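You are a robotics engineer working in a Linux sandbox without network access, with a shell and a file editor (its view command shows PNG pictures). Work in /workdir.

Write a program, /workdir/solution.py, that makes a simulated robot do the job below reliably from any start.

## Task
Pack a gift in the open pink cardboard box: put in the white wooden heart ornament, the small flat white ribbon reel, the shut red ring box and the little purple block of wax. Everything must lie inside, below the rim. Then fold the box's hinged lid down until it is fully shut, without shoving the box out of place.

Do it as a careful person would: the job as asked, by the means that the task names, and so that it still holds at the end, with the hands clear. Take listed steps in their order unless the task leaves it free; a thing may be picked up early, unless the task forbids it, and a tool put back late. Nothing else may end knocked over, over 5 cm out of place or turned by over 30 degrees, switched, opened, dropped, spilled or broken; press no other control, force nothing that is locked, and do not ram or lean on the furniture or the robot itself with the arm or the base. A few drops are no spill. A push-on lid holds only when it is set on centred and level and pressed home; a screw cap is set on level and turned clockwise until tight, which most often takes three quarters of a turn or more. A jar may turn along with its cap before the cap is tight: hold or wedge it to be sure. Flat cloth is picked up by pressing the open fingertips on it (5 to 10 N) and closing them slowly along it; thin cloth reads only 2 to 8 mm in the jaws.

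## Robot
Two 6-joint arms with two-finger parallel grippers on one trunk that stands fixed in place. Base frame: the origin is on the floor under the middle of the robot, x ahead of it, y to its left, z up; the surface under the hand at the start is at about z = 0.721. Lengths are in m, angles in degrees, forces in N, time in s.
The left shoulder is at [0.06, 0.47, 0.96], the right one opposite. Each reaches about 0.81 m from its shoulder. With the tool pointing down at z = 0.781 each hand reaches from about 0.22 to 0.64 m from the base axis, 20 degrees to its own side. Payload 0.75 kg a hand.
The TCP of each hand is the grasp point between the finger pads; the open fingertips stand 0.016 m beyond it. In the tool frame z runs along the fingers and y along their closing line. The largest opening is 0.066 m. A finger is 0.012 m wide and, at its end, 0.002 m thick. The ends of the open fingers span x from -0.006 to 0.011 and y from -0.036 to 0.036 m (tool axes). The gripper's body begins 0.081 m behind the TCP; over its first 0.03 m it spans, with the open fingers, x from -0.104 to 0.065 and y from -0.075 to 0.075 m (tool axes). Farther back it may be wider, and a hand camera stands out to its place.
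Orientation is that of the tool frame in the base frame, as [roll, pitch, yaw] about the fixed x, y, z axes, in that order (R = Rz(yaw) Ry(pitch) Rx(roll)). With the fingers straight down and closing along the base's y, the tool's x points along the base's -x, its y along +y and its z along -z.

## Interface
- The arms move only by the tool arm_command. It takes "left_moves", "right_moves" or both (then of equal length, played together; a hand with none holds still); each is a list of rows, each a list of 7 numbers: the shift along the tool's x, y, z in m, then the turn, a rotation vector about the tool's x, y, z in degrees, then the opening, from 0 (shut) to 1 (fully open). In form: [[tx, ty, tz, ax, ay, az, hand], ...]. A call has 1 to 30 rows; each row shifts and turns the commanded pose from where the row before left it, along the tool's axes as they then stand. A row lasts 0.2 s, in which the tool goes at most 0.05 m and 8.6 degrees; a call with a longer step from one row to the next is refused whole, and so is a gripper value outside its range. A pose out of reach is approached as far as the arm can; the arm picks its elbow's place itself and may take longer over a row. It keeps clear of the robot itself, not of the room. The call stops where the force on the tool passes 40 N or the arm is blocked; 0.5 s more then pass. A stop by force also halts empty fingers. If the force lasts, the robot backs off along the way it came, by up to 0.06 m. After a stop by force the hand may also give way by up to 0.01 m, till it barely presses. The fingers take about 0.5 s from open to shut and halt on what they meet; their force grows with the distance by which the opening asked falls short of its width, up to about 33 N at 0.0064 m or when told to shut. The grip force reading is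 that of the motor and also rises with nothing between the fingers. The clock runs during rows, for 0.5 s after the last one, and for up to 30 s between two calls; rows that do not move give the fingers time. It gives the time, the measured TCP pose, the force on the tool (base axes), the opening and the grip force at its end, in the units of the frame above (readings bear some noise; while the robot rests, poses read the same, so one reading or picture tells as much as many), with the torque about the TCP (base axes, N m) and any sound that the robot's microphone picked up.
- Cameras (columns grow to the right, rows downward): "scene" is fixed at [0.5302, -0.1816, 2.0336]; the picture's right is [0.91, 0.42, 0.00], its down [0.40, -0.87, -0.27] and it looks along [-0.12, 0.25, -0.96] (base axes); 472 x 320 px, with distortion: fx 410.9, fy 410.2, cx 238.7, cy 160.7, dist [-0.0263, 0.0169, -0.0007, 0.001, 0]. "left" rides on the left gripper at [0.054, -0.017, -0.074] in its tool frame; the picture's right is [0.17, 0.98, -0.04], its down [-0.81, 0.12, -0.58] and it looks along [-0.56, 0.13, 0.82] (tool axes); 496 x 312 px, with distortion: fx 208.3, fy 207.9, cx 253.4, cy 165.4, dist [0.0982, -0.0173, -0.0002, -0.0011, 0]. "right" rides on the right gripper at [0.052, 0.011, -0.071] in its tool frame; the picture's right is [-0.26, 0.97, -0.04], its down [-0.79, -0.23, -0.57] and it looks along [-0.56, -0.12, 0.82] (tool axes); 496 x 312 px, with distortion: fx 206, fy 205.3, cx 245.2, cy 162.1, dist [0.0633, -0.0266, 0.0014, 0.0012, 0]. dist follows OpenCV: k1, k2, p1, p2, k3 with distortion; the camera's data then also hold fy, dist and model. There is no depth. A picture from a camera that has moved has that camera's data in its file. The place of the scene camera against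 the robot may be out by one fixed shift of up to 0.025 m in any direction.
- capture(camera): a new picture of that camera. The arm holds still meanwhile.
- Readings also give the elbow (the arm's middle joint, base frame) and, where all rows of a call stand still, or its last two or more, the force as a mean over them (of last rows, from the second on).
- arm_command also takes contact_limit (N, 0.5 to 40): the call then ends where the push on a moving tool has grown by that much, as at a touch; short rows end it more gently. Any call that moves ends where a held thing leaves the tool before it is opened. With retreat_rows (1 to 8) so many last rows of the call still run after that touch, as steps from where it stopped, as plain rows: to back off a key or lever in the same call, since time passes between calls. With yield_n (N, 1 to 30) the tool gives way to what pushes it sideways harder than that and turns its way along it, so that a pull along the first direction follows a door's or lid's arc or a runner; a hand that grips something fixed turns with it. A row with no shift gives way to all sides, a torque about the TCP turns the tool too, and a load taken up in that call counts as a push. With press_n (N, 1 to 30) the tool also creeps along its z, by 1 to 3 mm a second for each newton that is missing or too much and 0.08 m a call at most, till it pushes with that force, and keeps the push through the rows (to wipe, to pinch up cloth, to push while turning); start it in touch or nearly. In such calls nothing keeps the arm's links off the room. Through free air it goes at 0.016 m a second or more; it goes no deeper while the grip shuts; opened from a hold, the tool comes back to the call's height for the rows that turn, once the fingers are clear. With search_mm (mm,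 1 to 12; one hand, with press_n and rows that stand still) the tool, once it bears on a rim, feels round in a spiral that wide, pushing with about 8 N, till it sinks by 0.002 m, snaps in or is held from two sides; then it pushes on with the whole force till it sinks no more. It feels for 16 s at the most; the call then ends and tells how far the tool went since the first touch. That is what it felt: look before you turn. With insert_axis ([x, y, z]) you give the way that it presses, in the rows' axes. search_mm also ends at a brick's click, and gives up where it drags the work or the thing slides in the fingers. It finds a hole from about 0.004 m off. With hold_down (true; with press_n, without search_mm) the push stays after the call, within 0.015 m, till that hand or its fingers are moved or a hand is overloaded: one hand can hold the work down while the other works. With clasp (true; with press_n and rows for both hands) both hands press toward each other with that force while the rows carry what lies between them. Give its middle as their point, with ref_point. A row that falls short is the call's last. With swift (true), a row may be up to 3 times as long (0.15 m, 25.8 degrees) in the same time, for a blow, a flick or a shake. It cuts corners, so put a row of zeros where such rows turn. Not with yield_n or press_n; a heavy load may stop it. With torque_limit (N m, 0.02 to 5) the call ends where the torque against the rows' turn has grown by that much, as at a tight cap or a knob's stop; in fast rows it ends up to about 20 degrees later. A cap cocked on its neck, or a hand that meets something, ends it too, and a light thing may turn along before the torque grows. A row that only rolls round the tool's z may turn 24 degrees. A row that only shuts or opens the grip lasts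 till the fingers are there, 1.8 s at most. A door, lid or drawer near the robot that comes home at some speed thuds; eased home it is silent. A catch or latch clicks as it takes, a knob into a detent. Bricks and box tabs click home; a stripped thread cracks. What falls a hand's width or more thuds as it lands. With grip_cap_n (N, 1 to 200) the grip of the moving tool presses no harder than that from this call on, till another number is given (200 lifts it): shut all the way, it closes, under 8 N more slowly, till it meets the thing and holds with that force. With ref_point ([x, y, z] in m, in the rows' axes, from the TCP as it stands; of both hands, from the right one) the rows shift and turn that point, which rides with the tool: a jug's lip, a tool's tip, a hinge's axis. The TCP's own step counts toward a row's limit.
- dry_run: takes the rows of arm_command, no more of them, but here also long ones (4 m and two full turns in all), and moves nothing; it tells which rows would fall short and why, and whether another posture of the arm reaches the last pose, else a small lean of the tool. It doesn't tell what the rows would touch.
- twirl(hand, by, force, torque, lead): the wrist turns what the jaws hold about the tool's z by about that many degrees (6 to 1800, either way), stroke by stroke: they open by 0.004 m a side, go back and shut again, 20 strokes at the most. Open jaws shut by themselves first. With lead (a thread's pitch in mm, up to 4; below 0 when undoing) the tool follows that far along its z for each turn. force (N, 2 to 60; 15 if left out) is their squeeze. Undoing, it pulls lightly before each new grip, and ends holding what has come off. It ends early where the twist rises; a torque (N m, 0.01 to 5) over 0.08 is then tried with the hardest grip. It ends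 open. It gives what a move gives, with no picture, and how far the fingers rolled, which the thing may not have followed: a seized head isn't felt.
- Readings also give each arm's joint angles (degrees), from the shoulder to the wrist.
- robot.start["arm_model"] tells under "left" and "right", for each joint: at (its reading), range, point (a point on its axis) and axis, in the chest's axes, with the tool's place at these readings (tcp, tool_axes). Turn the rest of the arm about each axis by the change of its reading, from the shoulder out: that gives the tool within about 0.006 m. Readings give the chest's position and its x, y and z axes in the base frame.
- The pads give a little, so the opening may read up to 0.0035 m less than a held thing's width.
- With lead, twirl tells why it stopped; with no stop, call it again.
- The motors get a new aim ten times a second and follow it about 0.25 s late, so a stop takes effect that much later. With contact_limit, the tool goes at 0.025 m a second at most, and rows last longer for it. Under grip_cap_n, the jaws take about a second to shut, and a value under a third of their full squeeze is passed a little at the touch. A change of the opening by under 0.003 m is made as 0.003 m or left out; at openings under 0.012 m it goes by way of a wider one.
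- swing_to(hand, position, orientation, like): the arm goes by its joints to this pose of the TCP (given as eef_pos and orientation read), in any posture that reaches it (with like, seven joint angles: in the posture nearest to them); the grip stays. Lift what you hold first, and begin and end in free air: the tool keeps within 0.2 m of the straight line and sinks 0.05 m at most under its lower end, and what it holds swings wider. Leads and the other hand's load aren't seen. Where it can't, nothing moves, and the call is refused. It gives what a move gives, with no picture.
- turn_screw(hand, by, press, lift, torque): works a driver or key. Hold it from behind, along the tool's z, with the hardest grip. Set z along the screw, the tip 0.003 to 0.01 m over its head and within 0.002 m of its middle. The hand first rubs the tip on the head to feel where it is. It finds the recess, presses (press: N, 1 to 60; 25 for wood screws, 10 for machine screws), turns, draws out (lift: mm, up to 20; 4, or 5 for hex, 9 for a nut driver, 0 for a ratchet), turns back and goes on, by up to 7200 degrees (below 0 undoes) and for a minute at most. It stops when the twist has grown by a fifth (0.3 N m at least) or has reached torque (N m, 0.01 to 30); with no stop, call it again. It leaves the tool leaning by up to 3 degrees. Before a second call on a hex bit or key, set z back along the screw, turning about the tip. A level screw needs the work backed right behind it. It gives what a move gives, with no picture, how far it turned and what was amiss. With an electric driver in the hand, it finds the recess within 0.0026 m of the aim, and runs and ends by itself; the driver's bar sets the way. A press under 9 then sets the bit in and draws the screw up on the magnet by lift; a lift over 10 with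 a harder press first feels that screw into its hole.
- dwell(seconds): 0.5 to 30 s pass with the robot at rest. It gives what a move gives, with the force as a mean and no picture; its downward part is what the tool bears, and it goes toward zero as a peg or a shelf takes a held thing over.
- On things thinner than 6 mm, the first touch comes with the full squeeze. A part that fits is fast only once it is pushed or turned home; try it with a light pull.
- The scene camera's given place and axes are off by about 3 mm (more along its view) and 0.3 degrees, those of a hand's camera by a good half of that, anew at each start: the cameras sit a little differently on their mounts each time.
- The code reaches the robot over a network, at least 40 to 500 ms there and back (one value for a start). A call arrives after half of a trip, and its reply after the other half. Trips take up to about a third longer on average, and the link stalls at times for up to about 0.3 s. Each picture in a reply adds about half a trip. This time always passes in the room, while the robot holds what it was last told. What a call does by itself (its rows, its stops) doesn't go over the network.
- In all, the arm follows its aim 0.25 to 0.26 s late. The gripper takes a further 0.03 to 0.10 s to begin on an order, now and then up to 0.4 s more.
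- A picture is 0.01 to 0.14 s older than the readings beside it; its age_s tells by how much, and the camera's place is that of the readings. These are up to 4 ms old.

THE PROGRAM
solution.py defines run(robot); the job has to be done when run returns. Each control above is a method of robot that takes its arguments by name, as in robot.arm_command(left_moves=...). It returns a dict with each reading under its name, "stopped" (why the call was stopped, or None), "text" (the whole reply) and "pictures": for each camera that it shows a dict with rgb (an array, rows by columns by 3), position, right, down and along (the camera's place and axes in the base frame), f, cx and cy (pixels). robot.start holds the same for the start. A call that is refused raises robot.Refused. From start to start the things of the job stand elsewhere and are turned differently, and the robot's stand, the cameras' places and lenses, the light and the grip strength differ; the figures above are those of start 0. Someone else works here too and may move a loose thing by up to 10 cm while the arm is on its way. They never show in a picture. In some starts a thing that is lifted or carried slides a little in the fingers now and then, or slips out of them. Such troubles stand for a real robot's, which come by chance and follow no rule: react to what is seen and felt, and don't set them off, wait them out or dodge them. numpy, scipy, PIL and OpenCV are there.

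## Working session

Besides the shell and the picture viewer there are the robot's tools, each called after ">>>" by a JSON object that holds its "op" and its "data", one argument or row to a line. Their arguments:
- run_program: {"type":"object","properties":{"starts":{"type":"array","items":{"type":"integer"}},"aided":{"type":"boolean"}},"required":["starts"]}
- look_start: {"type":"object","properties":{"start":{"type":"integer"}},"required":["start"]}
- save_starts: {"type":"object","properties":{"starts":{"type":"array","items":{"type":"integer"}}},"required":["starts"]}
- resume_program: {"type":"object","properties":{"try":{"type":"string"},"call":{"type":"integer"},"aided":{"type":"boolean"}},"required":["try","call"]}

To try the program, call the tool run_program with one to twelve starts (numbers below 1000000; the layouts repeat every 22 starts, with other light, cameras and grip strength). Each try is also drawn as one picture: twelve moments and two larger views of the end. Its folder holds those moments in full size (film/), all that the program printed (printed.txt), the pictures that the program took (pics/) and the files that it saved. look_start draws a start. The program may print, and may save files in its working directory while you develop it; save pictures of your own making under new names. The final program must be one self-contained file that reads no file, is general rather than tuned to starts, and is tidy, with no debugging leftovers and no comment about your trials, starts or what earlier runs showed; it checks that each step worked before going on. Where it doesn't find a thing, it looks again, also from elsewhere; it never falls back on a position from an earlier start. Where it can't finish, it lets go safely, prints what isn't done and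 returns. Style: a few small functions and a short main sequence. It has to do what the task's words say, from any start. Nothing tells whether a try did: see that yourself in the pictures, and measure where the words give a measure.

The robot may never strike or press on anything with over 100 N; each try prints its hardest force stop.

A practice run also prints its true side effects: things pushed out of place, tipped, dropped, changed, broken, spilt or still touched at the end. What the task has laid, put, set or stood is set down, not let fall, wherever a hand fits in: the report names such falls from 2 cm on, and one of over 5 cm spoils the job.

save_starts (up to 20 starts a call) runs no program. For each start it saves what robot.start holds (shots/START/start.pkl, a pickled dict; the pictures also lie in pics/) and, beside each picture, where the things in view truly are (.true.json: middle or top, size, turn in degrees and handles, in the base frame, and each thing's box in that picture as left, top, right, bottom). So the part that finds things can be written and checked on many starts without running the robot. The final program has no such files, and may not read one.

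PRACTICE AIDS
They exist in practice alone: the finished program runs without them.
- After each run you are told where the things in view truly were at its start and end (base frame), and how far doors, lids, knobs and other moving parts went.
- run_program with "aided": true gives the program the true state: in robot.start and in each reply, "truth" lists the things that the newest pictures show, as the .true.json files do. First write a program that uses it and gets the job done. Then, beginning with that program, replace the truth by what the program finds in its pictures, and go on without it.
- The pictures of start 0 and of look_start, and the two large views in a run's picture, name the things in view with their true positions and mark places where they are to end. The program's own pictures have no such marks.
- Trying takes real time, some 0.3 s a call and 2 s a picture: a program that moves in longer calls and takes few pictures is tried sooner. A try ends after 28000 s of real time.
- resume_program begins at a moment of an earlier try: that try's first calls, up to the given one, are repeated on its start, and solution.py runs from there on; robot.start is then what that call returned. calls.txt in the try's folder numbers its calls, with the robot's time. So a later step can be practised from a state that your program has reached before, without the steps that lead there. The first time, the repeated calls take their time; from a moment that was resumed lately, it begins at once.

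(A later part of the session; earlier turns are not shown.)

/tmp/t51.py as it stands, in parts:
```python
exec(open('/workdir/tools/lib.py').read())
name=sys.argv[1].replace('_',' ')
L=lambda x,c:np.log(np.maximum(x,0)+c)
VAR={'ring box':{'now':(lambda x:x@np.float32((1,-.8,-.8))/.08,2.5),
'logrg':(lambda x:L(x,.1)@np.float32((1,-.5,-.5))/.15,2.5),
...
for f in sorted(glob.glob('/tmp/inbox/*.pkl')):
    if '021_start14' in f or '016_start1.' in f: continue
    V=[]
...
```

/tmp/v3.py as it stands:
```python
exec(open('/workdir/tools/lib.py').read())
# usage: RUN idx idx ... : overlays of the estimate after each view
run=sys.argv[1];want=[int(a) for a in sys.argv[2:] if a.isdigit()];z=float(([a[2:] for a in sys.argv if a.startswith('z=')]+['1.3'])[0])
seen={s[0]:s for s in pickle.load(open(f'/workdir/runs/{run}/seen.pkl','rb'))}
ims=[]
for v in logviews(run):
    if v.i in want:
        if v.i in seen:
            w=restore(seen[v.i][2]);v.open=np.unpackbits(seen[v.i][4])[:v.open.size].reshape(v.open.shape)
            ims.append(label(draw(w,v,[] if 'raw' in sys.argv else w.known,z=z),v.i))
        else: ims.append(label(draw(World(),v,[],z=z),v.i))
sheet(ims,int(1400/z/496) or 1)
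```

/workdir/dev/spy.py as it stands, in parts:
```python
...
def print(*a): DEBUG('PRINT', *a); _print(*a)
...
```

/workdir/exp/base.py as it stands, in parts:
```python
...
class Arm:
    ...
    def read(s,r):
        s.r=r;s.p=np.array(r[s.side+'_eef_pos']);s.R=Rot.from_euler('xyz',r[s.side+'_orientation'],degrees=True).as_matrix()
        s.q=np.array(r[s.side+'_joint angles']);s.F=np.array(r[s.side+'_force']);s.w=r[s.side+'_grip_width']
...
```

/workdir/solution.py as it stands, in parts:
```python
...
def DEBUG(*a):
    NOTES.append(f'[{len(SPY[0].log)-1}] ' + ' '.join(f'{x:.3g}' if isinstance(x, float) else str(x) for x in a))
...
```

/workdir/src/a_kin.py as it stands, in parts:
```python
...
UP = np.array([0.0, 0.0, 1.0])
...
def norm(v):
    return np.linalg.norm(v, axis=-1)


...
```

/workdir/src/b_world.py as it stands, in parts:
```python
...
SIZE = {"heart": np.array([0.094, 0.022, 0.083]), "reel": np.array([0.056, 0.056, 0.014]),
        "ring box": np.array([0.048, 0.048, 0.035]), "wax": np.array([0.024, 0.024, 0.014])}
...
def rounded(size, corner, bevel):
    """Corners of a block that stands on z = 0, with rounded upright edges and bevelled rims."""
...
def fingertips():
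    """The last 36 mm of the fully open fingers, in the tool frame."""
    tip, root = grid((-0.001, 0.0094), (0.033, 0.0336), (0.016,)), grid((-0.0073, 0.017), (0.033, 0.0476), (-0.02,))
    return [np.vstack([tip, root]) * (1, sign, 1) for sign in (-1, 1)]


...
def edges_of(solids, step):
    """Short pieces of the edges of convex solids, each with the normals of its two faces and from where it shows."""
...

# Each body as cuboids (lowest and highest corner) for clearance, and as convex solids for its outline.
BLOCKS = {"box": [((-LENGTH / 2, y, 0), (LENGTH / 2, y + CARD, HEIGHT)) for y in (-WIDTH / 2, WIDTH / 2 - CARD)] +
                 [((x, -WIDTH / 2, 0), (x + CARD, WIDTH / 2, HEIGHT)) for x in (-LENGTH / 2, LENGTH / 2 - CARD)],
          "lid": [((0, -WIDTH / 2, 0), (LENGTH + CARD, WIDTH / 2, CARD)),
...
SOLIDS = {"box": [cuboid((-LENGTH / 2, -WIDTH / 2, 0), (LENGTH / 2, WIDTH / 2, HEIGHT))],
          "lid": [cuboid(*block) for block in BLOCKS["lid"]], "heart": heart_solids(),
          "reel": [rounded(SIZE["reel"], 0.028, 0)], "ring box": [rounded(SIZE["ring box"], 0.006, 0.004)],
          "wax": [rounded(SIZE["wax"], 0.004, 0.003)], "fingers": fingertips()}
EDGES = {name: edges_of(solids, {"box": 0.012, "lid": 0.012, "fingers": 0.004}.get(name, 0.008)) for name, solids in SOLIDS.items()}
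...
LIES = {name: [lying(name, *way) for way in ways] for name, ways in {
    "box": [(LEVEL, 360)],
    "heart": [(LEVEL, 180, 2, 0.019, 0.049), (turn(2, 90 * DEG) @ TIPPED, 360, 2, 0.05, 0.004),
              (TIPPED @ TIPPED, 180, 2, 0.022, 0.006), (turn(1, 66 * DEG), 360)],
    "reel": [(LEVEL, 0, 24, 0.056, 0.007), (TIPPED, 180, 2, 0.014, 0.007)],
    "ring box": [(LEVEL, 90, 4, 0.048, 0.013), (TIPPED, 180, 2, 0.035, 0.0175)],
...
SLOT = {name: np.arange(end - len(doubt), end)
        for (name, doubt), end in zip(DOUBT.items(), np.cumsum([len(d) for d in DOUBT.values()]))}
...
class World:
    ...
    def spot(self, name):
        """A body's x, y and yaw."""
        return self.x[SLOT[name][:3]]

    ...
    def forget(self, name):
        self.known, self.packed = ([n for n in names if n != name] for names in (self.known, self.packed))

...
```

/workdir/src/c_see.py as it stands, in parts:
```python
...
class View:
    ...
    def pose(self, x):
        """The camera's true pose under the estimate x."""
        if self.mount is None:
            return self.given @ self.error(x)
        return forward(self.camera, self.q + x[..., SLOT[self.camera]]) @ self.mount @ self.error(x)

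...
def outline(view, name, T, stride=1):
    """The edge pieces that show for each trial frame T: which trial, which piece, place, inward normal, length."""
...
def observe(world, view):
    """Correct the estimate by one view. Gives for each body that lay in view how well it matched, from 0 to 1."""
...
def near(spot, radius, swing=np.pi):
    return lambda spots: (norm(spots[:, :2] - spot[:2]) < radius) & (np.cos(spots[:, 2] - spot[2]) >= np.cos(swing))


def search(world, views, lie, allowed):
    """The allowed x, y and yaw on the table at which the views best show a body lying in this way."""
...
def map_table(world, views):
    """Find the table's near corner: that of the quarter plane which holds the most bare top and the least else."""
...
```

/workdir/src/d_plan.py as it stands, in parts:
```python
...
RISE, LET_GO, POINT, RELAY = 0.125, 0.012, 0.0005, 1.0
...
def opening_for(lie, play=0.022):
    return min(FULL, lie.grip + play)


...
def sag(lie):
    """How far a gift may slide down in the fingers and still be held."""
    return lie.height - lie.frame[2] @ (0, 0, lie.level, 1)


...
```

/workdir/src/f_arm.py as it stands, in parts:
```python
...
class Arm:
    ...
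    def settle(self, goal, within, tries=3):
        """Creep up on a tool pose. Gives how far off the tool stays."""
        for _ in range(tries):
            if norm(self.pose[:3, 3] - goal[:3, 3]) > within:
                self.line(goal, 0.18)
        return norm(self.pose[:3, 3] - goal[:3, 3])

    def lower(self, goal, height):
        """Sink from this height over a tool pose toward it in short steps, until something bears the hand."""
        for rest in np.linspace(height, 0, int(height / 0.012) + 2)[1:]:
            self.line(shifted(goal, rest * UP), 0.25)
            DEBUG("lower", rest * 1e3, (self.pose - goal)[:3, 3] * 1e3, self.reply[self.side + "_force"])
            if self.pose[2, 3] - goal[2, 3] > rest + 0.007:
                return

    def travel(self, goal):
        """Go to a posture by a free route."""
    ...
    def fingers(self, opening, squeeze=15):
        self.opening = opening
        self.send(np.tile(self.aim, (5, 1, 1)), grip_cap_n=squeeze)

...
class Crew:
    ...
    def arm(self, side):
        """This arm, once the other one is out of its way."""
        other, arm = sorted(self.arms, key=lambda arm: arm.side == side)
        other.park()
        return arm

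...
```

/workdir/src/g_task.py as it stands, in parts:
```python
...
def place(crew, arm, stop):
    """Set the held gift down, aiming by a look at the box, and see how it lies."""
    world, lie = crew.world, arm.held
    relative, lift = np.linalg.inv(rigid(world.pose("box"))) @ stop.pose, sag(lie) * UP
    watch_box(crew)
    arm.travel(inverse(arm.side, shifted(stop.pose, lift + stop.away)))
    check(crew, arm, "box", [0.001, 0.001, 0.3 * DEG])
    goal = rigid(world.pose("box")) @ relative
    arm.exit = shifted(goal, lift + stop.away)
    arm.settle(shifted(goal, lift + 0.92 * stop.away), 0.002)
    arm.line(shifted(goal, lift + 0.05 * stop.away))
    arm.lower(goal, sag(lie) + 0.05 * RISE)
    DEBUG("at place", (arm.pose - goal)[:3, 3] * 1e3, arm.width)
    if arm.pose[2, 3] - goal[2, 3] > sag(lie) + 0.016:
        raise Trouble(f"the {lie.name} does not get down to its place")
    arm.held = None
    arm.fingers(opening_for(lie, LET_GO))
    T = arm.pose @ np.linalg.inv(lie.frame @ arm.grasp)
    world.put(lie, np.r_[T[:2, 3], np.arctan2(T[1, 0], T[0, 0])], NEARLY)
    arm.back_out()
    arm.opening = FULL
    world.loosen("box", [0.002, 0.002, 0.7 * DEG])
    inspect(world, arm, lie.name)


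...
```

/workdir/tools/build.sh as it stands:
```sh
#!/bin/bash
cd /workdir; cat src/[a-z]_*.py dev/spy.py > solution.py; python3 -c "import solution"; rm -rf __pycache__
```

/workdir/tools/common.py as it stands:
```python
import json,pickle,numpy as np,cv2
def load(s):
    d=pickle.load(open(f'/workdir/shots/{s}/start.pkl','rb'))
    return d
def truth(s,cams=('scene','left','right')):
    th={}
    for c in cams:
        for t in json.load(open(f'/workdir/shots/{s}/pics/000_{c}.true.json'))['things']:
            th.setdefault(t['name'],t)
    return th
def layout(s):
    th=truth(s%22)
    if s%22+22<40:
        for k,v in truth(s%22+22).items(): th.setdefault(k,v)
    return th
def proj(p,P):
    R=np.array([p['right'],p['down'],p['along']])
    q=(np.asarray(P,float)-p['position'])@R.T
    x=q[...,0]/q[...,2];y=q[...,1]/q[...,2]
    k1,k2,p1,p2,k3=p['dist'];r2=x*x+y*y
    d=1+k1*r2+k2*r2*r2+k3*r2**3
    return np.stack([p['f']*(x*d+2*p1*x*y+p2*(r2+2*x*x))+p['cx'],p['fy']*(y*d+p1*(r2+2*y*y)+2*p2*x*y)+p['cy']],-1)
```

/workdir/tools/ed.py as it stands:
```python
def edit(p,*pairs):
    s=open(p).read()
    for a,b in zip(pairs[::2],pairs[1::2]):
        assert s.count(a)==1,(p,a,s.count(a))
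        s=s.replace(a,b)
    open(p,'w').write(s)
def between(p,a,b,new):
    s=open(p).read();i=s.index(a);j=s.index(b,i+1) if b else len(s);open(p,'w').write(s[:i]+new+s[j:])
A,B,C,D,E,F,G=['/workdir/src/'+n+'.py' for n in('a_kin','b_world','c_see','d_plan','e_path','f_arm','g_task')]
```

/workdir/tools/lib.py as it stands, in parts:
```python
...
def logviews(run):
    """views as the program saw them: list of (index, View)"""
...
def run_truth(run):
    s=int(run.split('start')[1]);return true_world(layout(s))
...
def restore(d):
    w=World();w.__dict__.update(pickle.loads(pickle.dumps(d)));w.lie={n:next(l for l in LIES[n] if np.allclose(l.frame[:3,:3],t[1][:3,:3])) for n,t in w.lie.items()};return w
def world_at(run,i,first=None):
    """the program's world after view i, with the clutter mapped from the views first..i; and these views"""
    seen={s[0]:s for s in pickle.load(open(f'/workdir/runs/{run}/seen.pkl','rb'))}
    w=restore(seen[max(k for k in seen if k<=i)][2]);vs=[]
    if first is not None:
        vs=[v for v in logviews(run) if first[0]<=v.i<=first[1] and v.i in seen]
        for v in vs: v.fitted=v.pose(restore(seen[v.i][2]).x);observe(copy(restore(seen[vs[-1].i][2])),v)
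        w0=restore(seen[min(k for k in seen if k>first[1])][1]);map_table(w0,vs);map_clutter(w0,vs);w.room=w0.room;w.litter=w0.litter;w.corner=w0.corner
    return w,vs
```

```bash
cd /workdir && export OMP_NUM_THREADS=1 && cat > /tmp/t53.py <<'E'
exec(open('/workdir/tools/lib.py').read())
import re
name='ring box';base=SOLIDS[name][0];MOD={0:[base]}
for P in(.045,.046): MOD[P]=[base,rounded(np.array([P,P,.0005]),.005,0)+(0,0,.0352)]
ED={P:edges_of(s,.008) for P,s in MOD.items()};R={P:[] for P in MOD};Q={P:[] for P in MOD}
runs=[r.split('/')[-1] for r in sorted(glob.glob('/workdir/runs/019_*')+glob.glob('/workdir/runs/02[1-9]_*')) if '019_start14' not in r and '021_start14' not in r][int(sys.argv[1])::2]
for run in runs:
    seen={}
    for s in pickle.load(open(f'/workdir/runs/{run}/seen.pkl','rb')): seen.setdefault(s[0],s)
    notes=open(f'/workdir/runs/{run}/notes.txt').read();e=int(re.search(r'\[(\d+)\] locate heart',notes).group(1));p=int(re.search(r'\[(\d+)\] plan ring',notes).group(1))
    tw=run_truth(run);A=logviews(run);V=[v for v in A if v.i in seen and v.i<=e];C=[v for v in A if v.i in seen and v.i>p][:2];del A
    w=restore(seen[e][2])
    for v in V: observe(copy(w),v)
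    map_table(w,V);w.forget(name)
    for P in MOD:
        SOLIDS[name],EDGES[name]=MOD[P],ED[P];spot=tw.spot(name)
        a,b=[search(w,V,l,near(spot,.15)) for l in LIES[name]];c,d=[search(w,V[:1],l,near(spot,.15)) for l in LIES[name]]
        R[P].append((a.score,a.score-.85*b.score,norm((a.spot-spot)[:2])*1e3,c.score,c.score-.85*d.score,norm((c.spot-spot)[:2])*1e3 if c.spot is not None else 0))
        u=restore(seen[C[0].i][1]);M=[observe(u,v).get(name,1) for v in C];Q[P].append((min(M),norm((u.spot(name)-spot)[:2])*1e3,u.x[SLOT[name][3]]*100))
for P in MOD: print(P,'min',np.min(R[P],0),'med',np.median(R[P],0),'max',np.max(R[P],0),'\n    check',np.min(Q[P],0),np.median(Q[P],0),np.max(Q[P],0))
E
(timeout 570 python3 /tmp/t53.py 0 > /tmp/o0 2>&1 & timeout 570 python3 /tmp/t53.py 1 > /tmp/o1 2>&1; wait); cat /tmp/o0 /tmp/o1 | cut -c1-230;  P=0.046 timeout 200 python3 /tmp/t51.py ring_box now
```

```text
0 min [10.31  3.    0.94  0.    0.    0.  ] med [16.74  8.94  3.29  2.91  0.7   2.98] max [20.17 13.43  5.25  3.12  0.94  5.59] 
    check [ 0.54  0.67 -1.92] [ 0.81  2.59 -0.54] [0.88 8.1  0.57]
0.045 min [12.96  4.8   0.74  0.    0.    0.  ] med [21.67 13.3   2.71  3.7   1.46  2.56] max [27.13 19.84  5.4   4.75  2.01  5.59] 
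    check [ 0.59  0.44 -1.48] [ 0.71  2.72 -0.48] [0.88 4.83 0.87]
0.046 min [13.25  5.09  1.01  0.    0.    0.  ] med [22.03 13.64  2.68  3.74  1.46  2.72] max [27.18 19.6   5.05  4.82  2.16  4.95] 
    check [ 0.55  0.58 -1.68] [ 0.78  2.64 -0.56] [0.88 4.87 0.72]
0 min [11.52  3.85  1.98  0.    0.    0.  ] med [18.85  8.85  3.99  2.78  0.52  2.61] max [24.72 14.32  7.6   4.2   1.47  7.21] 
    check [ 0.68  0.63 -0.98] [ 0.83  3.31 -0.7 ] [ 0.89  7.38 -0.28]
0.045 min [14.12  7.04  2.67  0.    0.    0.  ] med [24.15 13.44  3.57  3.94  1.31  2.63] max [30.48 19.13  7.37  6.11  3.54  6.18] 
    check [ 0.58  0.74 -0.85] [ 0.73  3.91 -0.34] [0.87 7.85 0.08]
0.046 min [14.19  6.64  2.32  0.    0.    0.  ] med [24.56 13.73  3.87  4.    1.41  2.84] max [30.53 19.16  7.25  6.1   3.49  6.54] 
    check [ 0.55  0.88 -1.02] [ 0.79  4.06 -0.52] [ 0.87  7.8  -0.19]
now 28 score [ 6.23  7.89 11.18] margin [4.14 5.86 7.64] err [0.89 1.88 4.44] match [0.5  0.53 0.59] oerr [0.81 1.9  3.9 ]
```

```bash
cd /workdir && export OMP_NUM_THREADS=1 && python3 - <<'E'
exec(open('tools/ed.py').read())
edit(B,'''          "reel": [rounded(SIZE["reel"], 0.028, 0)], "ring box": [rounded(SIZE["ring box"], 0.006, 0.004)],
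          "wax": [rounded(SIZE["wax"], 0.004, 0.003)], "fingers": fingertips()}''','''          "ring box": [rounded(SIZE["ring box"], 0.006, 0.004), rounded(np.array([0.046, 0.046, 0.0005]), 0.005, 0) + 0.0352 * UP],
          "reel": [rounded(SIZE["reel"], 0.028, 0)], "wax": [rounded(SIZE["wax"], 0.004, 0.003)], "fingers": fingertips()}''',
'''and as convex solids for its outline.
''','''and as convex solids for its outline.
# The ring box's top is a solid of its own, for it stands out better than its sides.
''')
E
cat > tools/falls.py <<'E'
import re,glob,sys,numpy as np
for d in sorted(sum((glob.glob(f'/workdir/runs/{p}*') for p in sys.argv[1:]),[])):
    try: L=open(d+'/notes.txt').read().split('\n')
    except: continue
    Z={};out=[];cur=None;pend=None
    for l in L:
        if ' plan ' in l: cur=l.split()[2][:4];cost=l.split()[-2]
        if 'at place' in l: pend=(int(l[1:l.index(']')]),Z.get(cur),l[l.index('place')+6:l.rindex(']')+1])
        if 'TRUE' in l:
            for n,z in re.findall(r'(hear|reel|ring|wax) +-?\d+ -?\d+ (-?\d+)',l): Z[n]=int(z)
            if pend and int(l[1:l.index(']')])==pend[0]+1 and pend[1] and pend[1]-Z[cur]>=12: out.append(f'{cur}@{pend[0]} c{cost} fell {pend[1]-Z[cur]} {pend[2]}')
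    if out: print(d.split('/')[-1],'; '.join(out))
E
python3 tools/falls.py 016 017 018 019 02; sed -n '/^\[191\]/,/^\[196\]/p' runs/022_start45/notes.txt | cut -c1-120
```

```text
016_start11 wax@222 c0.363 fell 12 [-0.01 -0.47 -1.68]
017_start15 wax@159 c0.501 fell 12 [ 0.75 -1.06  0.01]
017_start16 wax@87 c0.506 fell 14 [0.1  1.35 2.32]
018_start10 wax@174 c0.0961 fell 14 [ 4.12  1.59 14.36]
022_start45 ring@195 c0.619 fell 21 [ 2.98 -2.25  6.26]; wax@409 c1.2 fell 29 [ 6.27 -1.88 22.96]
022_start59 wax@135 c0.875 fell 15 [1.05 0.87 2.62]
[191] TRUE ring 629 168 885 135 1
[192] TRUE ring 649 149 775 135 1
[193] TRUE ring 651 147 766 135 1
[193] lower 18.8 [-0.3  -0.03 18.1 ] [-23.1, 13.0, 4.9]
[194] TRUE ring 653 146 759 135 1
[194] lower 9.42 [ 1.54 -0.82 10.99] [-14.6, 8.6, 4.5]
[195] TRUE ring 655 145 755 135 1
[195] lower 0 [ 2.98 -2.25  6.26] [-2.4, 0.6, 4.0]
[195] at place [ 2.98 -2.25  6.26] 0.0473
[196] TRUE ring 655 145 734 135 0
```

```bash
cd /workdir && export OMP_NUM_THREADS=1 && python3 - <<'E'
exec(open('tools/ed.py').read())
edit(F,'''            if self.pose[2, 3] - goal[2, 3] > rest + 0.007:
                return
''','''            if self.pose[2, 3] - goal[2, 3] > rest + 0.007:
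                return
        self.settle(goal, 0.004, 1)
''')
edit(G,'''    if arm.pose[2, 3] - goal[2, 3] > sag(lie) + 0.016:
''','''    T = arm.pose @ np.linalg.inv(lie.frame @ arm.grasp)
    if T[2, 3] - world.table > sag(lie) + 0.02:
''','''    arm.fingers(opening_for(lie, LET_GO))
    T = arm.pose @ np.linalg.inv(lie.frame @ arm.grasp)
''','''    arm.fingers(opening_for(lie, LET_GO))
''')
E
(python3 tools/fake.py 1 x 2>&1 | tail -5 | cut -c1-250 & python3 tools/fake.py 5 x lie=ring_box:1 lie=wax:1 2>&1 | tail -5| cut -c1-250; wait); bash tools/build.sh; grep "locate ring" runs/fakex_start5/notes.txt
```

```text
['5', 'x', 'lie=ring_box:1', 'lie=wax:1'] in ['heart:1.0', 'reel:1.0', 'ring box:0.0', 'wax:0.0'] lid -0 t 379 cpu 100 plans []
['1', 'x'] in ['heart:1.0', 'reel:1.0', 'ring box:1.0', 'wax:1.0'] lid -0 t 521 cpu 102 plans ['reel left 0.212 1.02 40', 'wax left 0.142 1.2 20']
[13] locate ring box [ 0.3  -0.1   0.44] [4.2, 3.9]
[31] locate ring box [ 0.31 -0.1   0.42] [16.9, 20.5]
[108] locate ring box [ 0.55 -0.04  0.3 ] [6.6, 15.3]
```

```bash
cd /workdir && python3 - <<'E'
import re,glob,numpy as np
R={}
for d in sorted(glob.glob('runs/019*')+glob.glob('runs/02*')):
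    for i,n,s in re.findall(r'\[(\d+)\] locate (\w+).*\[([-\d., ]+)\]\n',open(d+'/notes.txt').read()):
        s=eval('['+s+']')
        if s[0]>1: R.setdefault(n,[]).append((round(max(s[1:])/s[0],2),s,d[5:],i))
for n,r in R.items(): print(n,len(r),[x for x in sorted(r) if x[0]>.8][-9:])
E
```

```text
Traceback (most recent call last):
  File "<stdin>", line 6, in <module>
ValueError: max() iterable argument is empty
```

```bash
cd /workdir && python3 - <<'E'
import re,glob,numpy as np
R={}
for d in sorted(glob.glob('runs/019*')+glob.glob('runs/02*')):
    for i,n,s in re.findall(r'\[(\d+)\] locate (\w+).*\[([-\d., ]+)\]\n',open(d+'/notes.txt').read()):
        s=eval('['+s+']')
        if s[0]>1 and len(s)>1: R.setdefault(n,[]).append((round(max(s[1:])/s[0],2),s,d[5:],i))
for n,r in R.items(): print(n,len(r),[x for x in sorted(r) if 1.5>x[0]>.8][-9:])
E
```

```text
ring 107 [(0.97, [3.0, 2.9], '022_start64', '13'), (1.0, [2.7, 2.7], '022_start59', '13'), (1.0, [2.9, 2.9], '021_start21', '117'), (1.0, [3.5, 3.5], '019_start17', '3'), (1.05, [1.9, 2.0], '021_start34', '13'), (1.08, [7.2, 7.8], '021_start36', '169'), (1.1, [5.2, 5.7], '019_start3', '459'), (1.11, [3.5, 3.9], '021_start14', '388'), (1.18, [2.2, 2.6], '022_start45', '203')]
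wax 98 [(0.87, [1.5, 1.3], '022_start59', '13')]
reel 34 []
heart 37 [(0.93, [1.4, 0.3, 1.3], '019_start3', '354')]
```

```bash
cd /workdir && export OMP_NUM_THREADS=1 && python3 - <<'E'
exec(open('tools/ed.py').read())
between(C,'''    usual, *others = (search''','''    if best.score > enough:''','''    finds = [search(world, views, lie, allowed) for lie in LIES[name]]
    best = max(finds, key=lambda find: find.score)
    DEBUG("locate", name, best.spot, [round(float(find.score), 1) for find in finds])
''')
E
cat > tools/final.sh <<'E'
#!/bin/bash
cd /workdir; cat src/[a-z]_*.py | grep -v '^ *DEBUG(' > solution.py; python3 -c "import solution"; rm -rf __pycache__; grep -c DEBUG solution.py; wc -l solution.py
E
bash tools/build.sh; awk 'length>130' solution.py | grep -v DEBUG | cut -c1-60
```

```text
          "ring box": [rounded(SIZE["ring box"], 0.006, 0.00
EDGES = {name: edges_of(solids, {"box": 0.012, "lid": 0.012,
    spots = grid(np.arange(0.18, 0.85, step[0]), np.arange(-
            gap = np.minimum(gap, distance(centres, (world.p
    gap = np.array([np.min([distance(points, (p.spot, *np.ar
        poses, risk = forward(side, q), hazard(world, *arm_s
        if len(robot.start.get('pictures') or ()) < 3: robot
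            extra = [l for l in r.get('text', '').split('\n'
                    now = np.array([t['now']] if 'now' in t 
                        s.truth[t['name']] = now; news.appen
    state = lambda: {k: pickle.loads(pickle.dumps(v)) for k,
    pickle.dump(spy.log, open('log.pkl', 'wb')); pickle.dump
```

>>> {"op": "run_program", "data": {
  "starts": [67,72,74,75,82,69],
  "aided": true
}}

```text
start 67: the program ran to its end; ended at 615 s after 282 calls; force stops 0; side effects: none; picture: runs/023_start67/film.png
truly, at the start (base frame, m): heart ornament middle [0.675, -0.159, 0.761], turned -116.0 degrees; shoe box middle [0.651, 0.133, 0.767], turned 152.0 degrees; ribbon reel middle [0.609, -0.132, 0.727], turned 39.0 degrees; ring box middle [0.472, -0.031, 0.73], turned -174.0 degrees; wax melt middle [0.433, 0.155, 0.727], turned -154.0 degrees; shoe box lid middle [0.564, -0.031, 0.962], turned to 105.0 degrees (shut 0.0, open 105.0)
truly, at the end (base frame, m): shoe box middle [0.651, 0.133, 0.767], turned 152.0 degrees; shoe box lid middle [0.654, 0.14, 0.816], turned to -0.0 degrees (shut 0.0, open 105.0)
truly, parts that move: shoe box lid turns from 0 (shut) to 105 (open) degrees: 105 at the start, -0 to 105 on the way, -0 at the end; ring box lid turns from 0 (shut) to 105 (open) degrees: -0 at the start, -0 to -0 on the way, -0 at the end; punch lever turns from 0 (shut) to 35 (open) degrees: -0 at the start, -0 to -0 on the way, -0 at the end; punch ram slides from 0 (shut) to 16 (open) mm: -0 at the start, -0 to -0 on the way, -0 at the end; label printer lid turns from 0 (shut) to 105 (open) degrees: -0 at the start, -0 to -0 on the way, -0 at the end; counting money box lid turns from 0 (shut) to 105 (open) degrees: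 -0 at the start, -0 to -0 on the way, -0 at the end; label printer print button slides from 0 (shut) to 3 (open) mm: -0 at the start, -0 to -0 on the way, -0 at the end; left armrest turns from 0 (shut) to 90 (open) degrees: -0 at the start, -0 to -0 on the way, -0 at the end

start 72: the program ran to its end; ended at 522 s after 246 calls; force stops 0; side effects: none; picture: runs/023_start72/film.png
truly, at the start (base frame, m): heart ornament middle [0.696, -0.197, 0.768], turned -151.0 degrees; shoe box middle [0.606, 0.147, 0.774], turned 164.0 degrees; ribbon reel middle [0.41, 0.03, 0.734], turned 61.0 degrees; ring box middle [0.434, -0.058, 0.737], turned 177.0 degrees; wax melt middle [0.592, -0.168, 0.734], turned 46.0 degrees; shoe box lid middle [0.56, -0.013, 0.973], turned to 97.7 degrees (shut 0.0, open 105.0)
truly, at the end (base frame, m): shoe box middle [0.609, 0.147, 0.774], turned 163.0 degrees; shoe box lid middle [0.611, 0.154, 0.823], turned to -0.0 degrees (shut 0.0, open 105.0)
truly, parts that move: shoe box lid turns from 0 (shut) to 105 (open) degrees: 97.7 at the start, 0 to 97.8 on the way, -0 at the end; ring box lid turns from 0 (shut) to 105 (open) degrees: -0 at the start, -0 to -0 on the way, -0 at the end; punch lever turns from 0 (shut) to 35 (open) degrees: -0 at the start, -0 to -0 on the way, -0 at the end; punch ram slides from 0 (shut) to 16 (open) mm: -0 at the start, -0 to -0 on the way, -0 at the end; label printer lid turns from 0 (shut) to 105 (open) degrees: -0 at the start, -0 to -0 on the way, -0 at the end; counting money box lid turns from 0 (shut) to 105 (open) degrees: -0 at the start, -0 to -0 on the way, -0 at the end; label printer print button slides from 0 (shut) to 3 (open) mm: -0 at the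 start, -0 to -0 on the way, -0 at the end; left armrest turns from 0 (shut) to 90 (open) degrees: -0 at the start, -0 to -0 on the way, -0 at the end

start 74: the program ran to its end; ended at 550 s after 209 calls; force stops 0; side effects: none; picture: runs/023_start74/film.png
truly, at the start (base frame, m): heart ornament middle [0.432, -0.192, 0.766], turned -16.0 degrees; shoe box middle [0.536, -0.042, 0.773], turned 60.0 degrees; ribbon reel middle [0.356, -0.101, 0.732], turned 167.0 degrees; ring box middle [0.427, 0.174, 0.735], turned -22.0 degrees; wax melt middle [0.313, 0.181, 0.732], turned 85.0 degrees; shoe box lid middle [0.388, 0.042, 0.971], turned to 99.0 degrees (shut 0.0, open 105.0); punch lever middle [0.318, -0.399, 0.923], turned to -0.0 degrees (shut 0.0, open 35.0); punch ram middle [0.318, -0.351, 0.813], slid to -0.0 (shut 0.0, open 0.016); leather punch press middle [0.318, -0.388, 0.786], turned 0.0 degrees; label printer lid middle [0.444, -0.291, 0.795], turned to -0.0 degrees (shut 0.0, open 105.0); leather tab middle [0.407, -0.461, 0.727], turned 0.0 degrees
truly, at the end (base frame, m): shoe box middle [0.535, -0.042, 0.773], turned 60.0 degrees; ring box middle [0.471, 0.037, 0.739], turned -179.0 degrees; wax melt middle [0.578, -0.012, 0.736], turned 19.0 degrees; shoe box lid middle [0.541, -0.046, 0.822], turned to -0.0 degrees (shut 0.0, open 105.0); punch lever middle [0.318, -0.399, 0.923], turned to -0.0 degrees (shut 0.0, open 35.0); punch ram middle [0.318, -0.351, 0.813], slid to -0.0 (shut 0.0, open 0.016)
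truly, parts that move: shoe box lid turns from 0 (shut) to 105 (open) degrees: 99 at the start, 0 to 99 on the way, -0 at the end; punch lever turns from 0 (shut) to 35 (open) degrees: -0 at the start, -0 to -0 on the way, -0 at the end; punch ram slides from 0 (shut) to 16 (open) mm: -0 at the start, -0 to -0 on the way, -0 at the end; label printer lid turns from 0 (shut) to 105 (open) degrees: -0 at the start, -0 to -0 on the way, -0 at the end; ring box lid turns from 0 (shut) to 105 (open) degrees: -0 at the start, -0 to 0.1 on the way, -0 at the end; counting money box lid turns from 0 (shut) to 105 (open) degrees: -0 at the start, -0 to -0 on the way, -0 at the end; label printer print button slides from 0 (shut) to 3 (open) mm: -0 at the start, -0 to -0 on the way, -0 at the end; bobble remover power slides from 0 (shut) to 14 (open) mm: -0 at the start, -0 to -0 on the way, -0 at the end

start 75: the program ran to its end; ended at 445 s after 177 calls; force stops 0; side effects: none; picture: runs/023_start75/film.png
truly, at the start (base frame, m): heart ornament middle [0.466, -0.068, 0.762], turned -173.0 degrees; shoe box middle [0.643, 0.187, 0.768], turned -31.0 degrees; ribbon reel middle [0.304, 0.055, 0.727], turned 147.0 degrees; wax melt middle [0.312, 0.265, 0.727], turned -37.0 degrees; shoe box lid middle [0.732, 0.338, 0.965], turned to 101.4 degrees (shut 0.0, open 105.0); punch lever middle [0.326, -0.272, 0.918], turned to -0.0 degrees (shut 0.0, open 35.0); punch ram middle [0.329, -0.223, 0.809], slid to -0.0 (shut 0.0, open 0.016)
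truly, at the end (base frame, m): shoe box middle [0.643, 0.187, 0.768], turned -31.0 degrees; shoe box lid middle [0.639, 0.181, 0.817], turned to -0.0 degrees (shut 0.0, open 105.0); punch lever middle [0.326, -0.272, 0.918], turned to -0.0 degrees (shut 0.0, open 35.0)
truly, parts that move: shoe box lid turns from 0 (shut) to 105 (open) degrees: 101.4 at the start, 0 to 101.4 on the way, -0 at the end; punch lever turns from 0 (shut) to 35 (open) degrees: -0 at the start, -0 to -0 on the way, -0 at the end; punch ram slides from 0 (shut) to 16 (open) mm: -0 at the start, -0 to -0 on the way, -0 at the end; ring box lid turns from 0 (shut) to 105 (open) degrees: -0 at the start, -0 to -0 on the way, -0 at the end; label printer lid turns from 0 (shut) to 105 (open) degrees: -0 at the start, -0 to -0 on the way, -0 at the end; counting money box lid turns from 0 (shut) to 105 (open) degrees: -0 at the start, -0 to -0 on the way, -0 at the end; bobble remover power slides from 0 (shut) to 14 (open) mm: -0 at the start, -0 to -0 on the way, -0 at the end; label printer print button slides from 0 (shut) to 3 (open) mm: -0 at the start, -0 to -0 on the way, -0 at the end

start 82: the program ran to its end; ended at 1689 s after 533 calls; force stops 0; side effects: none; picture: runs/023_start82/film.png
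truly, at the start (base frame, m): heart ornament middle [0.639, -0.25, 0.758], turned -106.0 degrees; shoe box middle [0.531, 0.068, 0.765], turned -44.0 degrees; ribbon reel middle [0.617, -0.102, 0.724], turned -141.0 degrees; ring box middle [0.441, -0.133, 0.727], turned -73.0 degrees; wax melt middle [0.372, -0.044, 0.724], turned -70.0 degrees; shoe box lid middle [0.66, 0.201, 0.959], turned to 105.0 degrees (shut 0.0, open 105.0)
truly, at the end (base frame, m): heart ornament middle [0.591, -0.164, 0.727], turned 64.0 degrees; shoe box middle [0.531, 0.067, 0.765], turned -44.0 degrees; ribbon reel middle [0.482, 0.023, 0.742], turned -68.0 degrees; ring box middle [0.502, 0.07, 0.731], turned -114.0 degrees; shoe box lid middle [0.66, 0.2, 0.959], turned to 105.0 degrees (shut 0.0, open 105.0)
truly, parts that move: shoe box lid turns from 0 (shut) to 105 (open) degrees: 105 at the start, 105 to 105 on the way, 105 at the end; ring box lid turns from 0 (shut) to 105 (open) degrees: -0 at the start, -0 to -0 on the way, -0 at the end; punch lever turns from 0 (shut) to 35 (open) degrees: -0 at the start, -0 to -0 on the way, -0 at the end; punch ram slides from 0 (shut) to 16 (open) mm: -0 at the start, -0 to -0 on the way, -0 at the end; label printer lid turns from 0 (shut) to 105 (open) degrees: -0 at the start, -0 to -0 on the way, -0 at the end; counting money box lid turns from 0 (shut) to 105 (open) degrees: -0 at the start, -0 to -0 on the way, -0 at the end; label printer print button slides from 0 (shut) to 3 (open) mm: -0 at the start, -0 to -0 on the way, -0 at the end; left armrest turns from 0 (shut) to 90 (open) degrees: -0 at the start, -0 to -0 on the way, -0 at the end
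Trouble: the heart slipped out of the fingers
Trouble: the fingers missed the heart
Trouble: the fingers do not get down to the heart
Trouble: the wax does not get down to its place
Trouble: not packed: heart, reel
Trouble: not packed: heart, reel
Trouble: the reel slipped out of the fingers
Trouble: the wax is not where it was set down
Trouble: not packed: heart, wax
Trouble: not packed: heart, wax
Not done: the lid is open, and these are not known to be packed: heart, wax

start 69: the program ran to its end; ended at 455 s after 188 calls; force stops 0; side effects: none; picture: runs/023_start69/film.png
truly, at the start (base frame, m): heart ornament middle [0.304, -0.205, 0.754], turned -34.0 degrees; shoe box middle [0.566, 0.026, 0.76], turned -140.0 degrees; ribbon reel middle [0.284, -0.124, 0.719], turned -13.0 degrees; ring box middle [0.306, 0.006, 0.722], turned 65.0 degrees; wax melt middle [0.29, 0.141, 0.719], turned -40.0 degrees; shoe box lid middle [0.685, -0.116, 0.955], turned to 105.0 degrees (shut 0.0, open 105.0); punch lever middle [0.326, -0.447, 0.91], turned to -0.0 degrees (shut 0.0, open 35.0); punch ram middle [0.327, -0.399, 0.801], slid to -0.0 (shut 0.0, open 0.016); leather punch press middle [0.327, -0.436, 0.773], turned 0.0 degrees; label printer lid middle [0.452, -0.339, 0.782], turned to -0.0 degrees (shut 0.0, open 105.0)
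truly, at the end (base frame, m): shoe box middle [0.566, 0.025, 0.76], turned -140.0 degrees; shoe box lid middle [0.562, 0.03, 0.809], turned to -0.0 degrees (shut 0.0, open 105.0); punch lever middle [0.326, -0.447, 0.91], turned to -0.0 degrees (shut 0.0, open 35.0); punch ram middle [0.327, -0.399, 0.801], slid to -0.0 (shut 0.0, open 0.016)
truly, parts that move: shoe box lid turns from 0 (shut) to 105 (open) degrees: 105 at the start, -0 to 105 on the way, -0 at the end; punch lever turns from 0 (shut) to 35 (open) degrees: -0 at the start, -0 to -0 on the way, -0 at the end; punch ram slides from 0 (shut) to 16 (open) mm: -0 at the start, -0 to -0 on the way, -0 at the end; label printer lid turns from 0 (shut) to 105 (open) degrees: -0 at the start, -0 to -0 on the way, -0 at the end; ring box lid turns from 0 (shut) to 105 (open) degrees: -0 at the start, -0 to -0 on the way, -0 at the end; counting money box lid turns from 0 (shut) to 105 (open) degrees: -0 at the start, -0 to -0 on the way, -0 at the end; label printer power button slides from 0 (shut) to 3 (open) mm: -0 at the start, -0 to -0 on the way, -0 at the end; label printer print button slides from 0 (shut) to 3 (open) mm: -0 at the start, -0 to -0 on the way, -0 at the end
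```

```bash
cd /workdir; python3 tools/brief.py 023_ | cut -c1-230; python3 tools/falls.py 023; grep -v -E "route|strayed|locate (wax|ring|reel)|guess" runs/023_start82/notes.txt | awk -F'[][]' '$2>32 && $2<150' | grep -v -E "see [lrs] box:.*fing" | cut -c1-130
```

```text
023_start67 hear/r40(0.5,0.4) hear/l30(0.2,0.2) reel/r30(0.2,0.3) reel/l40(0.3,1.0) ring/r30(0.3,0.4) ring/l48(0.3,0.9) wax/l20(0.1,1.2) g105 >106.6 g105 >105.2 Sl[116.2__7._] T89 T63 T20 T3 g3 >3.5 g3 >3.3 Sl[14.34_0._]..... <274
023_start69 hear/r30(0.3,0.5) reel/l30(0.2,0.1) ring/l20(0.2,0.2) wax/l0(0.2,0.4) g104 >104.8 g104 >103.3 Sr[114.28__7._] T88 T62 T3 g1.5 >3.3 g3 >3.4 Sl[14.36_0._] T1... <180 ['click']>.. g1.5 >0.6 g0 >0.2 calls 188
023_start72 hear/r40(0.5,0.4) hear/l20(0.1,0.3) reel/l30(0.2,0.1) ring/l40(0.4,0.2) wax/r20(0.1,0.2) wax/l10(0.1,0.2) g97.5 >99.2 g97.5 >98.2 Sr[109.24__7._] T84 T59 T3 g3 >3.9 g3 >3.8 Sl[14.8_0._].... T1.. <238 ['click']>.. g0 >-
023_start74 hear/r30(0.2,0.1) reel/r20(0.2,0.2) ring/l30(0.1,0.3) ring/r40(0.2,0.2) wax/r48(0.5,0.2) g99 >100.4 g99 >99.2 Sl[110.19__7._] T84 T58 T3 g3 >3.4 g3 >3.5 Sr[14.45_0._] <201 ['click']> T0. g0 >-0.7 g0 >-0.9 calls 209
023_start75 hear/l40(0.6,0.1) reel/l30(0.2,0.2) ring/l10(0.2,0.4) wax/l30(0.3,0.1) g100 >101.7 g100 >104.2 Sl[115.19__7._] T88 T61 T14 T3 g10.5 >8.5 g3 >4.1 Sl[15.05_0._] T1 <169 ['click']>.. g0 >1.5 g0 >-1.4 calls 177
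023_start82 hear/r20(0.5,0.3) <44 stopped in row 10 (right hand): the held thing left the tool; the comm> 
    [44] !!Trouble: the heart slipped out of the fingers hear/r20(0.4,0.6) 
    [97] !!Trouble: the fingers missed the heart hear/r30(0.2,0.4) 
    [130] !!Trouble: the fingers do not get down to the heart ring/r40(0.4,0.3) wax/r20(0.3,0.4) 
    [204] !!Trouble: the wax does not get down to its place wax/r20(0.3,0.4) 
    [280] !!Trouble: not packed: heart, reel 
    [308] !!Trouble: not packed: heart, reel reel/r40(1.0,0.6) reel/r20(0.3,1.2) <372 stopped in row 7 (right hand): the held thing left the tool; the comma> 
    [372] !!Trouble: the reel slipped out of the fingers reel/r20(0.2,1.0) 
    [435] !!Trouble: the wax is not where it was set down 
    [482] !!Trouble: not packed: heart, wax 
    [532] !!Trouble: not packed: heart, wax 
    [532] !!Not done: the lid is open, and these are not known to be packed: heart, wax calls 533
[38] see r box:0.77 lid:0.80 hear:0.71 lid 104.9
[42] at grip [0.62 0.27 0.28]
[43] TRUE hear 641 -250 760 -105 10
[43] grip heart 0.0172 22.6
[44] ROBOT stopped in row 10 (right hand): the held thing left the tool; the commanded pose is now the measured one []
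[44] TRUE hear 624 -139 738 97 92
[44] PRINT Trouble: the heart slipped out of the fingers
[45] TRUE hear 625 -139 738 97 94
[48] see s box:0.75 lid:0.46 ring:0.83 wax:0.72 lid 104.8
[59] see r box:0.78 lid:0.78 lid 104.8
[61] see r box:0.72 lid:0.77 ring:0.71 wax:0.30 lid 104.9
[63] see r box:0.80 lid:0.79 wax:0.21 lid 105.0
[65] see r box:0.69 lid:0.75 ring:0.69 wax:0.44 lid 105.4
[65] see r box:0.69 lid:0.75 ring:0.69 wax:0.43 lid 105.4
[65] lid is at 105
[65] locate heart [ 0.62 -0.13  0.15] [0.2, 6.8, 0.0, 0.5]
[77] see r box:0.69 lid:0.76 wax:0.79 ring:0.89 hear:0.42 lid 104.8
[79] see r box:0.67 ring:0.52 hear:0.45 lid 104.8
[81] see r box:0.77 lid:0.81 wax:0.80 ring:0.84 hear:0.41 lid 104.4
[83] see r box:0.70 lid:0.71 ring:0.70 hear:0.43 lid 104.0
[83] see r box:0.70 lid:0.71 ring:0.70 hear:0.43 lid 103.8
[83] lid is at 105
[83] locate heart [ 0.63 -0.13  0.18] [-0.1, 6.6, -0.3, 0.0]
[83] plan heart right 0.436 0.588 20
[86] see r box:0.72 wax:0.78 ring:0.78 hear:0.52 lid 105.0
[89] see r box:0.68 ring:0.61 hear:0.51 lid 105.0
[95] at grip [-4.13 -3.83 -2.72]
[96] TRUE hear 642 -156 734 124 88; ribb 619 -103 724 -141 0
[96] grip heart 0 16.2
[97] PRINT Trouble: the fingers missed the heart
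[101] see s box:0.75 lid:0.47 ring:0.85 wax:0.74 lid 104.7
[118] lid is at 105
[118] locate heart [ 0.64 -0.15  0.59] [1.3, 4.5, 1.2, 1.4]
[118] plan heart right 0.194 0.417 30
[124] see r reel:0.78 hear:0.35 fing:0.74 lid 105.0
[125] TRUE hear 641 -157 738 124 78
[126] TRUE hear 641 -159 741 124 72
[127] TRUE hear 641 -160 742 124 69
[128] TRUE hear 649 -154 742 123 69; ribb 625 -95 724 -137 0
[129] TRUE hear 650 -152 742 123 69; ribb 625 -93 724 -137 0
[130] TRUE hear 644 -156 751 122 52
[130] PRINT Trouble: the fingers do not get down to the heart
[131] TRUE hear 593 -161 727 62 91
[133] see s box:0.75 lid:0.47 ring:0.82 wax:0.74 lid 104.8
```

```bash
cd /workdir && export OMP_NUM_THREADS=1; grep -v -E "route|strayed|locate (ring)|guess|lid is" runs/023_start82/notes.txt | awk -F'[][]' '$2>133 && $2<440' | grep -v -E "see [lrs] " | grep -v -E "TRUE.* 8[0-9][0-9] " | cut -c1-110; python3 /tmp/v3.py 023_start82 86 89 124 150 z=1.35
```

```text
[150] locate wax [ 0.37 -0.04  0.35] [9.1, 3.0]
[150] locate reel [ 0.62 -0.08 -0.15] [11.9, 0.6]
[150] locate heart [ 0.59 -0.15  2.64] [0.2, 8.9, 0.1, 0.5]
[150] plan ring box right 0.36 0.344 40
[161] at grip [-1.21 -0.3  -1.  ]
[162] grip ring box 0.0472 23.4
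[171] TRUE ring 507 64 752 -114 2
[172] TRUE ring 508 68 750 -114 2
[172] lower 19.3 [ 9.12  0.6  25.75] [4.1, 3.6, 4.8]
[173] TRUE ring 504 68 740 -114 2
[173] lower 9.65 [ 4.72  0.75 16.61] [5.6, 4.7, 4.7]
[174] TRUE ring 503 71 732 -114 1
[174] lower 0 [3.95 3.2  7.89] [-15.9, -17.2, 9.8]
[174] at place [3.95 3.2  7.89] 0.0472
[182] plan wax right 0.289 0.424 20
[193] at grip [ 0.26  0.88 -0.38]
[194] grip wax 0.023 12.9
[203] TRUE wax  479 24 761 -63 1
[204] TRUE wax  483 24 756 -63 2
[204] lower 6.63 [ 9.66  0.01 15.87] [1.5, 2.1, 4.9]
[204] at place [ 9.66  0.01 15.87] 0.023
[204] PRINT Trouble: the wax does not get down to its place
[214] TRUE wax  504 -140 734 30 2
[215] TRUE wax  494 -148 725 29 2
[215] lower 6.63 [-7.7   0.36  4.08] [0.3, 1.6, 4.6]
[216] TRUE wax  505 -145 724 30 0
[216] lower 0 [3.44 2.53 3.67] [-19.6, -10.9, 10.6]
[217] at place [4.24 2.65 3.21] 0.023
[219] TRUE wax  504 -146 724 27 0
[223] locate wax [ 0.5  -0.14  0.4 ] [1.2, 1.2]
[241] locate wax [ 0.5  -0.14  0.46] [9.0, 4.7]
[241] locate reel [ 0.62 -0.08 -0.31] [15.7, 2.1]
[241] locate heart [ 0.59 -0.15  2.66] [0.3, 12.2, 0.4, 0.5]
[241] plan wax right 0.269 0.423 20
[252] at grip [-0.77  1.1  -0.09]
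[253] grip wax 0.023 13.5
[263] TRUE wax  482 22 764 -64 1
[264] TRUE wax  479 22 751 -63 0
[264] lower 6.63 [ 6.21 -1.23 10.26] [5.6, 8.0, 3.7]
[265] TRUE wax  473 22 739 -63 1
[265] lower 0 [ 0.47 -1.51 -1.89] [-16.4, -23.0, 6.7]
[265] at place [ 0.47 -1.51 -1.89] 0.023
[266] TRUE wax  474 22 728 -63 0
[280] locate wax [0.47 0.03 0.49] [6.4, 1.5]
[280] PRINT Trouble: not packed: heart, reel
[299] locate reel [ 0.62 -0.08  0.14] [12.2, 1.3]
[299] locate heart [ 0.59 -0.15  2.69] [1.2, 9.8, 1.2, 1.3]
[308] locate wax [0.47 0.03 0.46] [6.2, 1.5]
[308] PRINT Trouble: not packed: heart, reel
[329] locate reel [ 0.62 -0.08  0.02] [17.1, 2.2]
[329] locate heart [ 0.59 -0.15  2.66] [0.9, 13.3, 1.2, 1.1]
[329] plan reel right 1.03 0.583 40
[341] at grip [ 1.5 -0.   0.1]
[342] TRUE ribb 628 -95 724 -137 0
[342] grip reel 0.053 12.8
[351] TRUE ribb 620 -264 735 -136 1
[352] TRUE ribb 616 -265 725 -136 2
[352] lower 6.63 [-1.03  4.51  6.71] [3.8, -0.3, 4.0]
[353] TRUE ribb 620 -265 725 -135 1
[353] lower 0 [3.03 4.49 6.44] [-11.6, -1.9, 9.0]
[354] at place [2.92 3.94 5.72] 0.053
[358] plan reel right 0.252 1.18 20
[370] at grip [0.19 2.65 1.65]
[371] TRUE ribb 623 -263 724 -137 0
[371] grip reel 0.053 13.5
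[372] ROBOT stopped in row 7 (right hand): the held thing left the tool; the commanded pose is now the measure
[372] TRUE ribb 619 -265 724 -137 0
[372] PRINT Trouble: the reel slipped out of the fingers
[395] locate reel [ 0.62 -0.26  0.05] [11.5, 1.6]
[395] locate heart [ 0.59 -0.16  2.69] [0.7, 15.4, 0.4, 0.7]
[395] plan reel right 0.217 0.98 20
[407] at grip [-0.48  0.3   0.12]
[408] TRUE ribb 621 -263 724 -138 0
[408] grip reel 0.0542 13.1
[416] TRUE ribb 479 20 747 -67 0
[417] TRUE ribb 480 22 743 -68 1
[417] lower 6.63 [1.62 0.46 9.24] [-9.8, -11.6, 5.4]
[418] TRUE ribb 482 23 742 -68 1
[418] lower 0 [3.49 1.55 7.95] [-12.2, -15.9, 10.4]
[418] at place [3.49 1.55 7.95] 0.0538
[435] locate wax None [0.0, 0.0]
[435] PRINT Trouble: the wax is not where it was set down
[437] locate wax None [0.0, 0.0]
```

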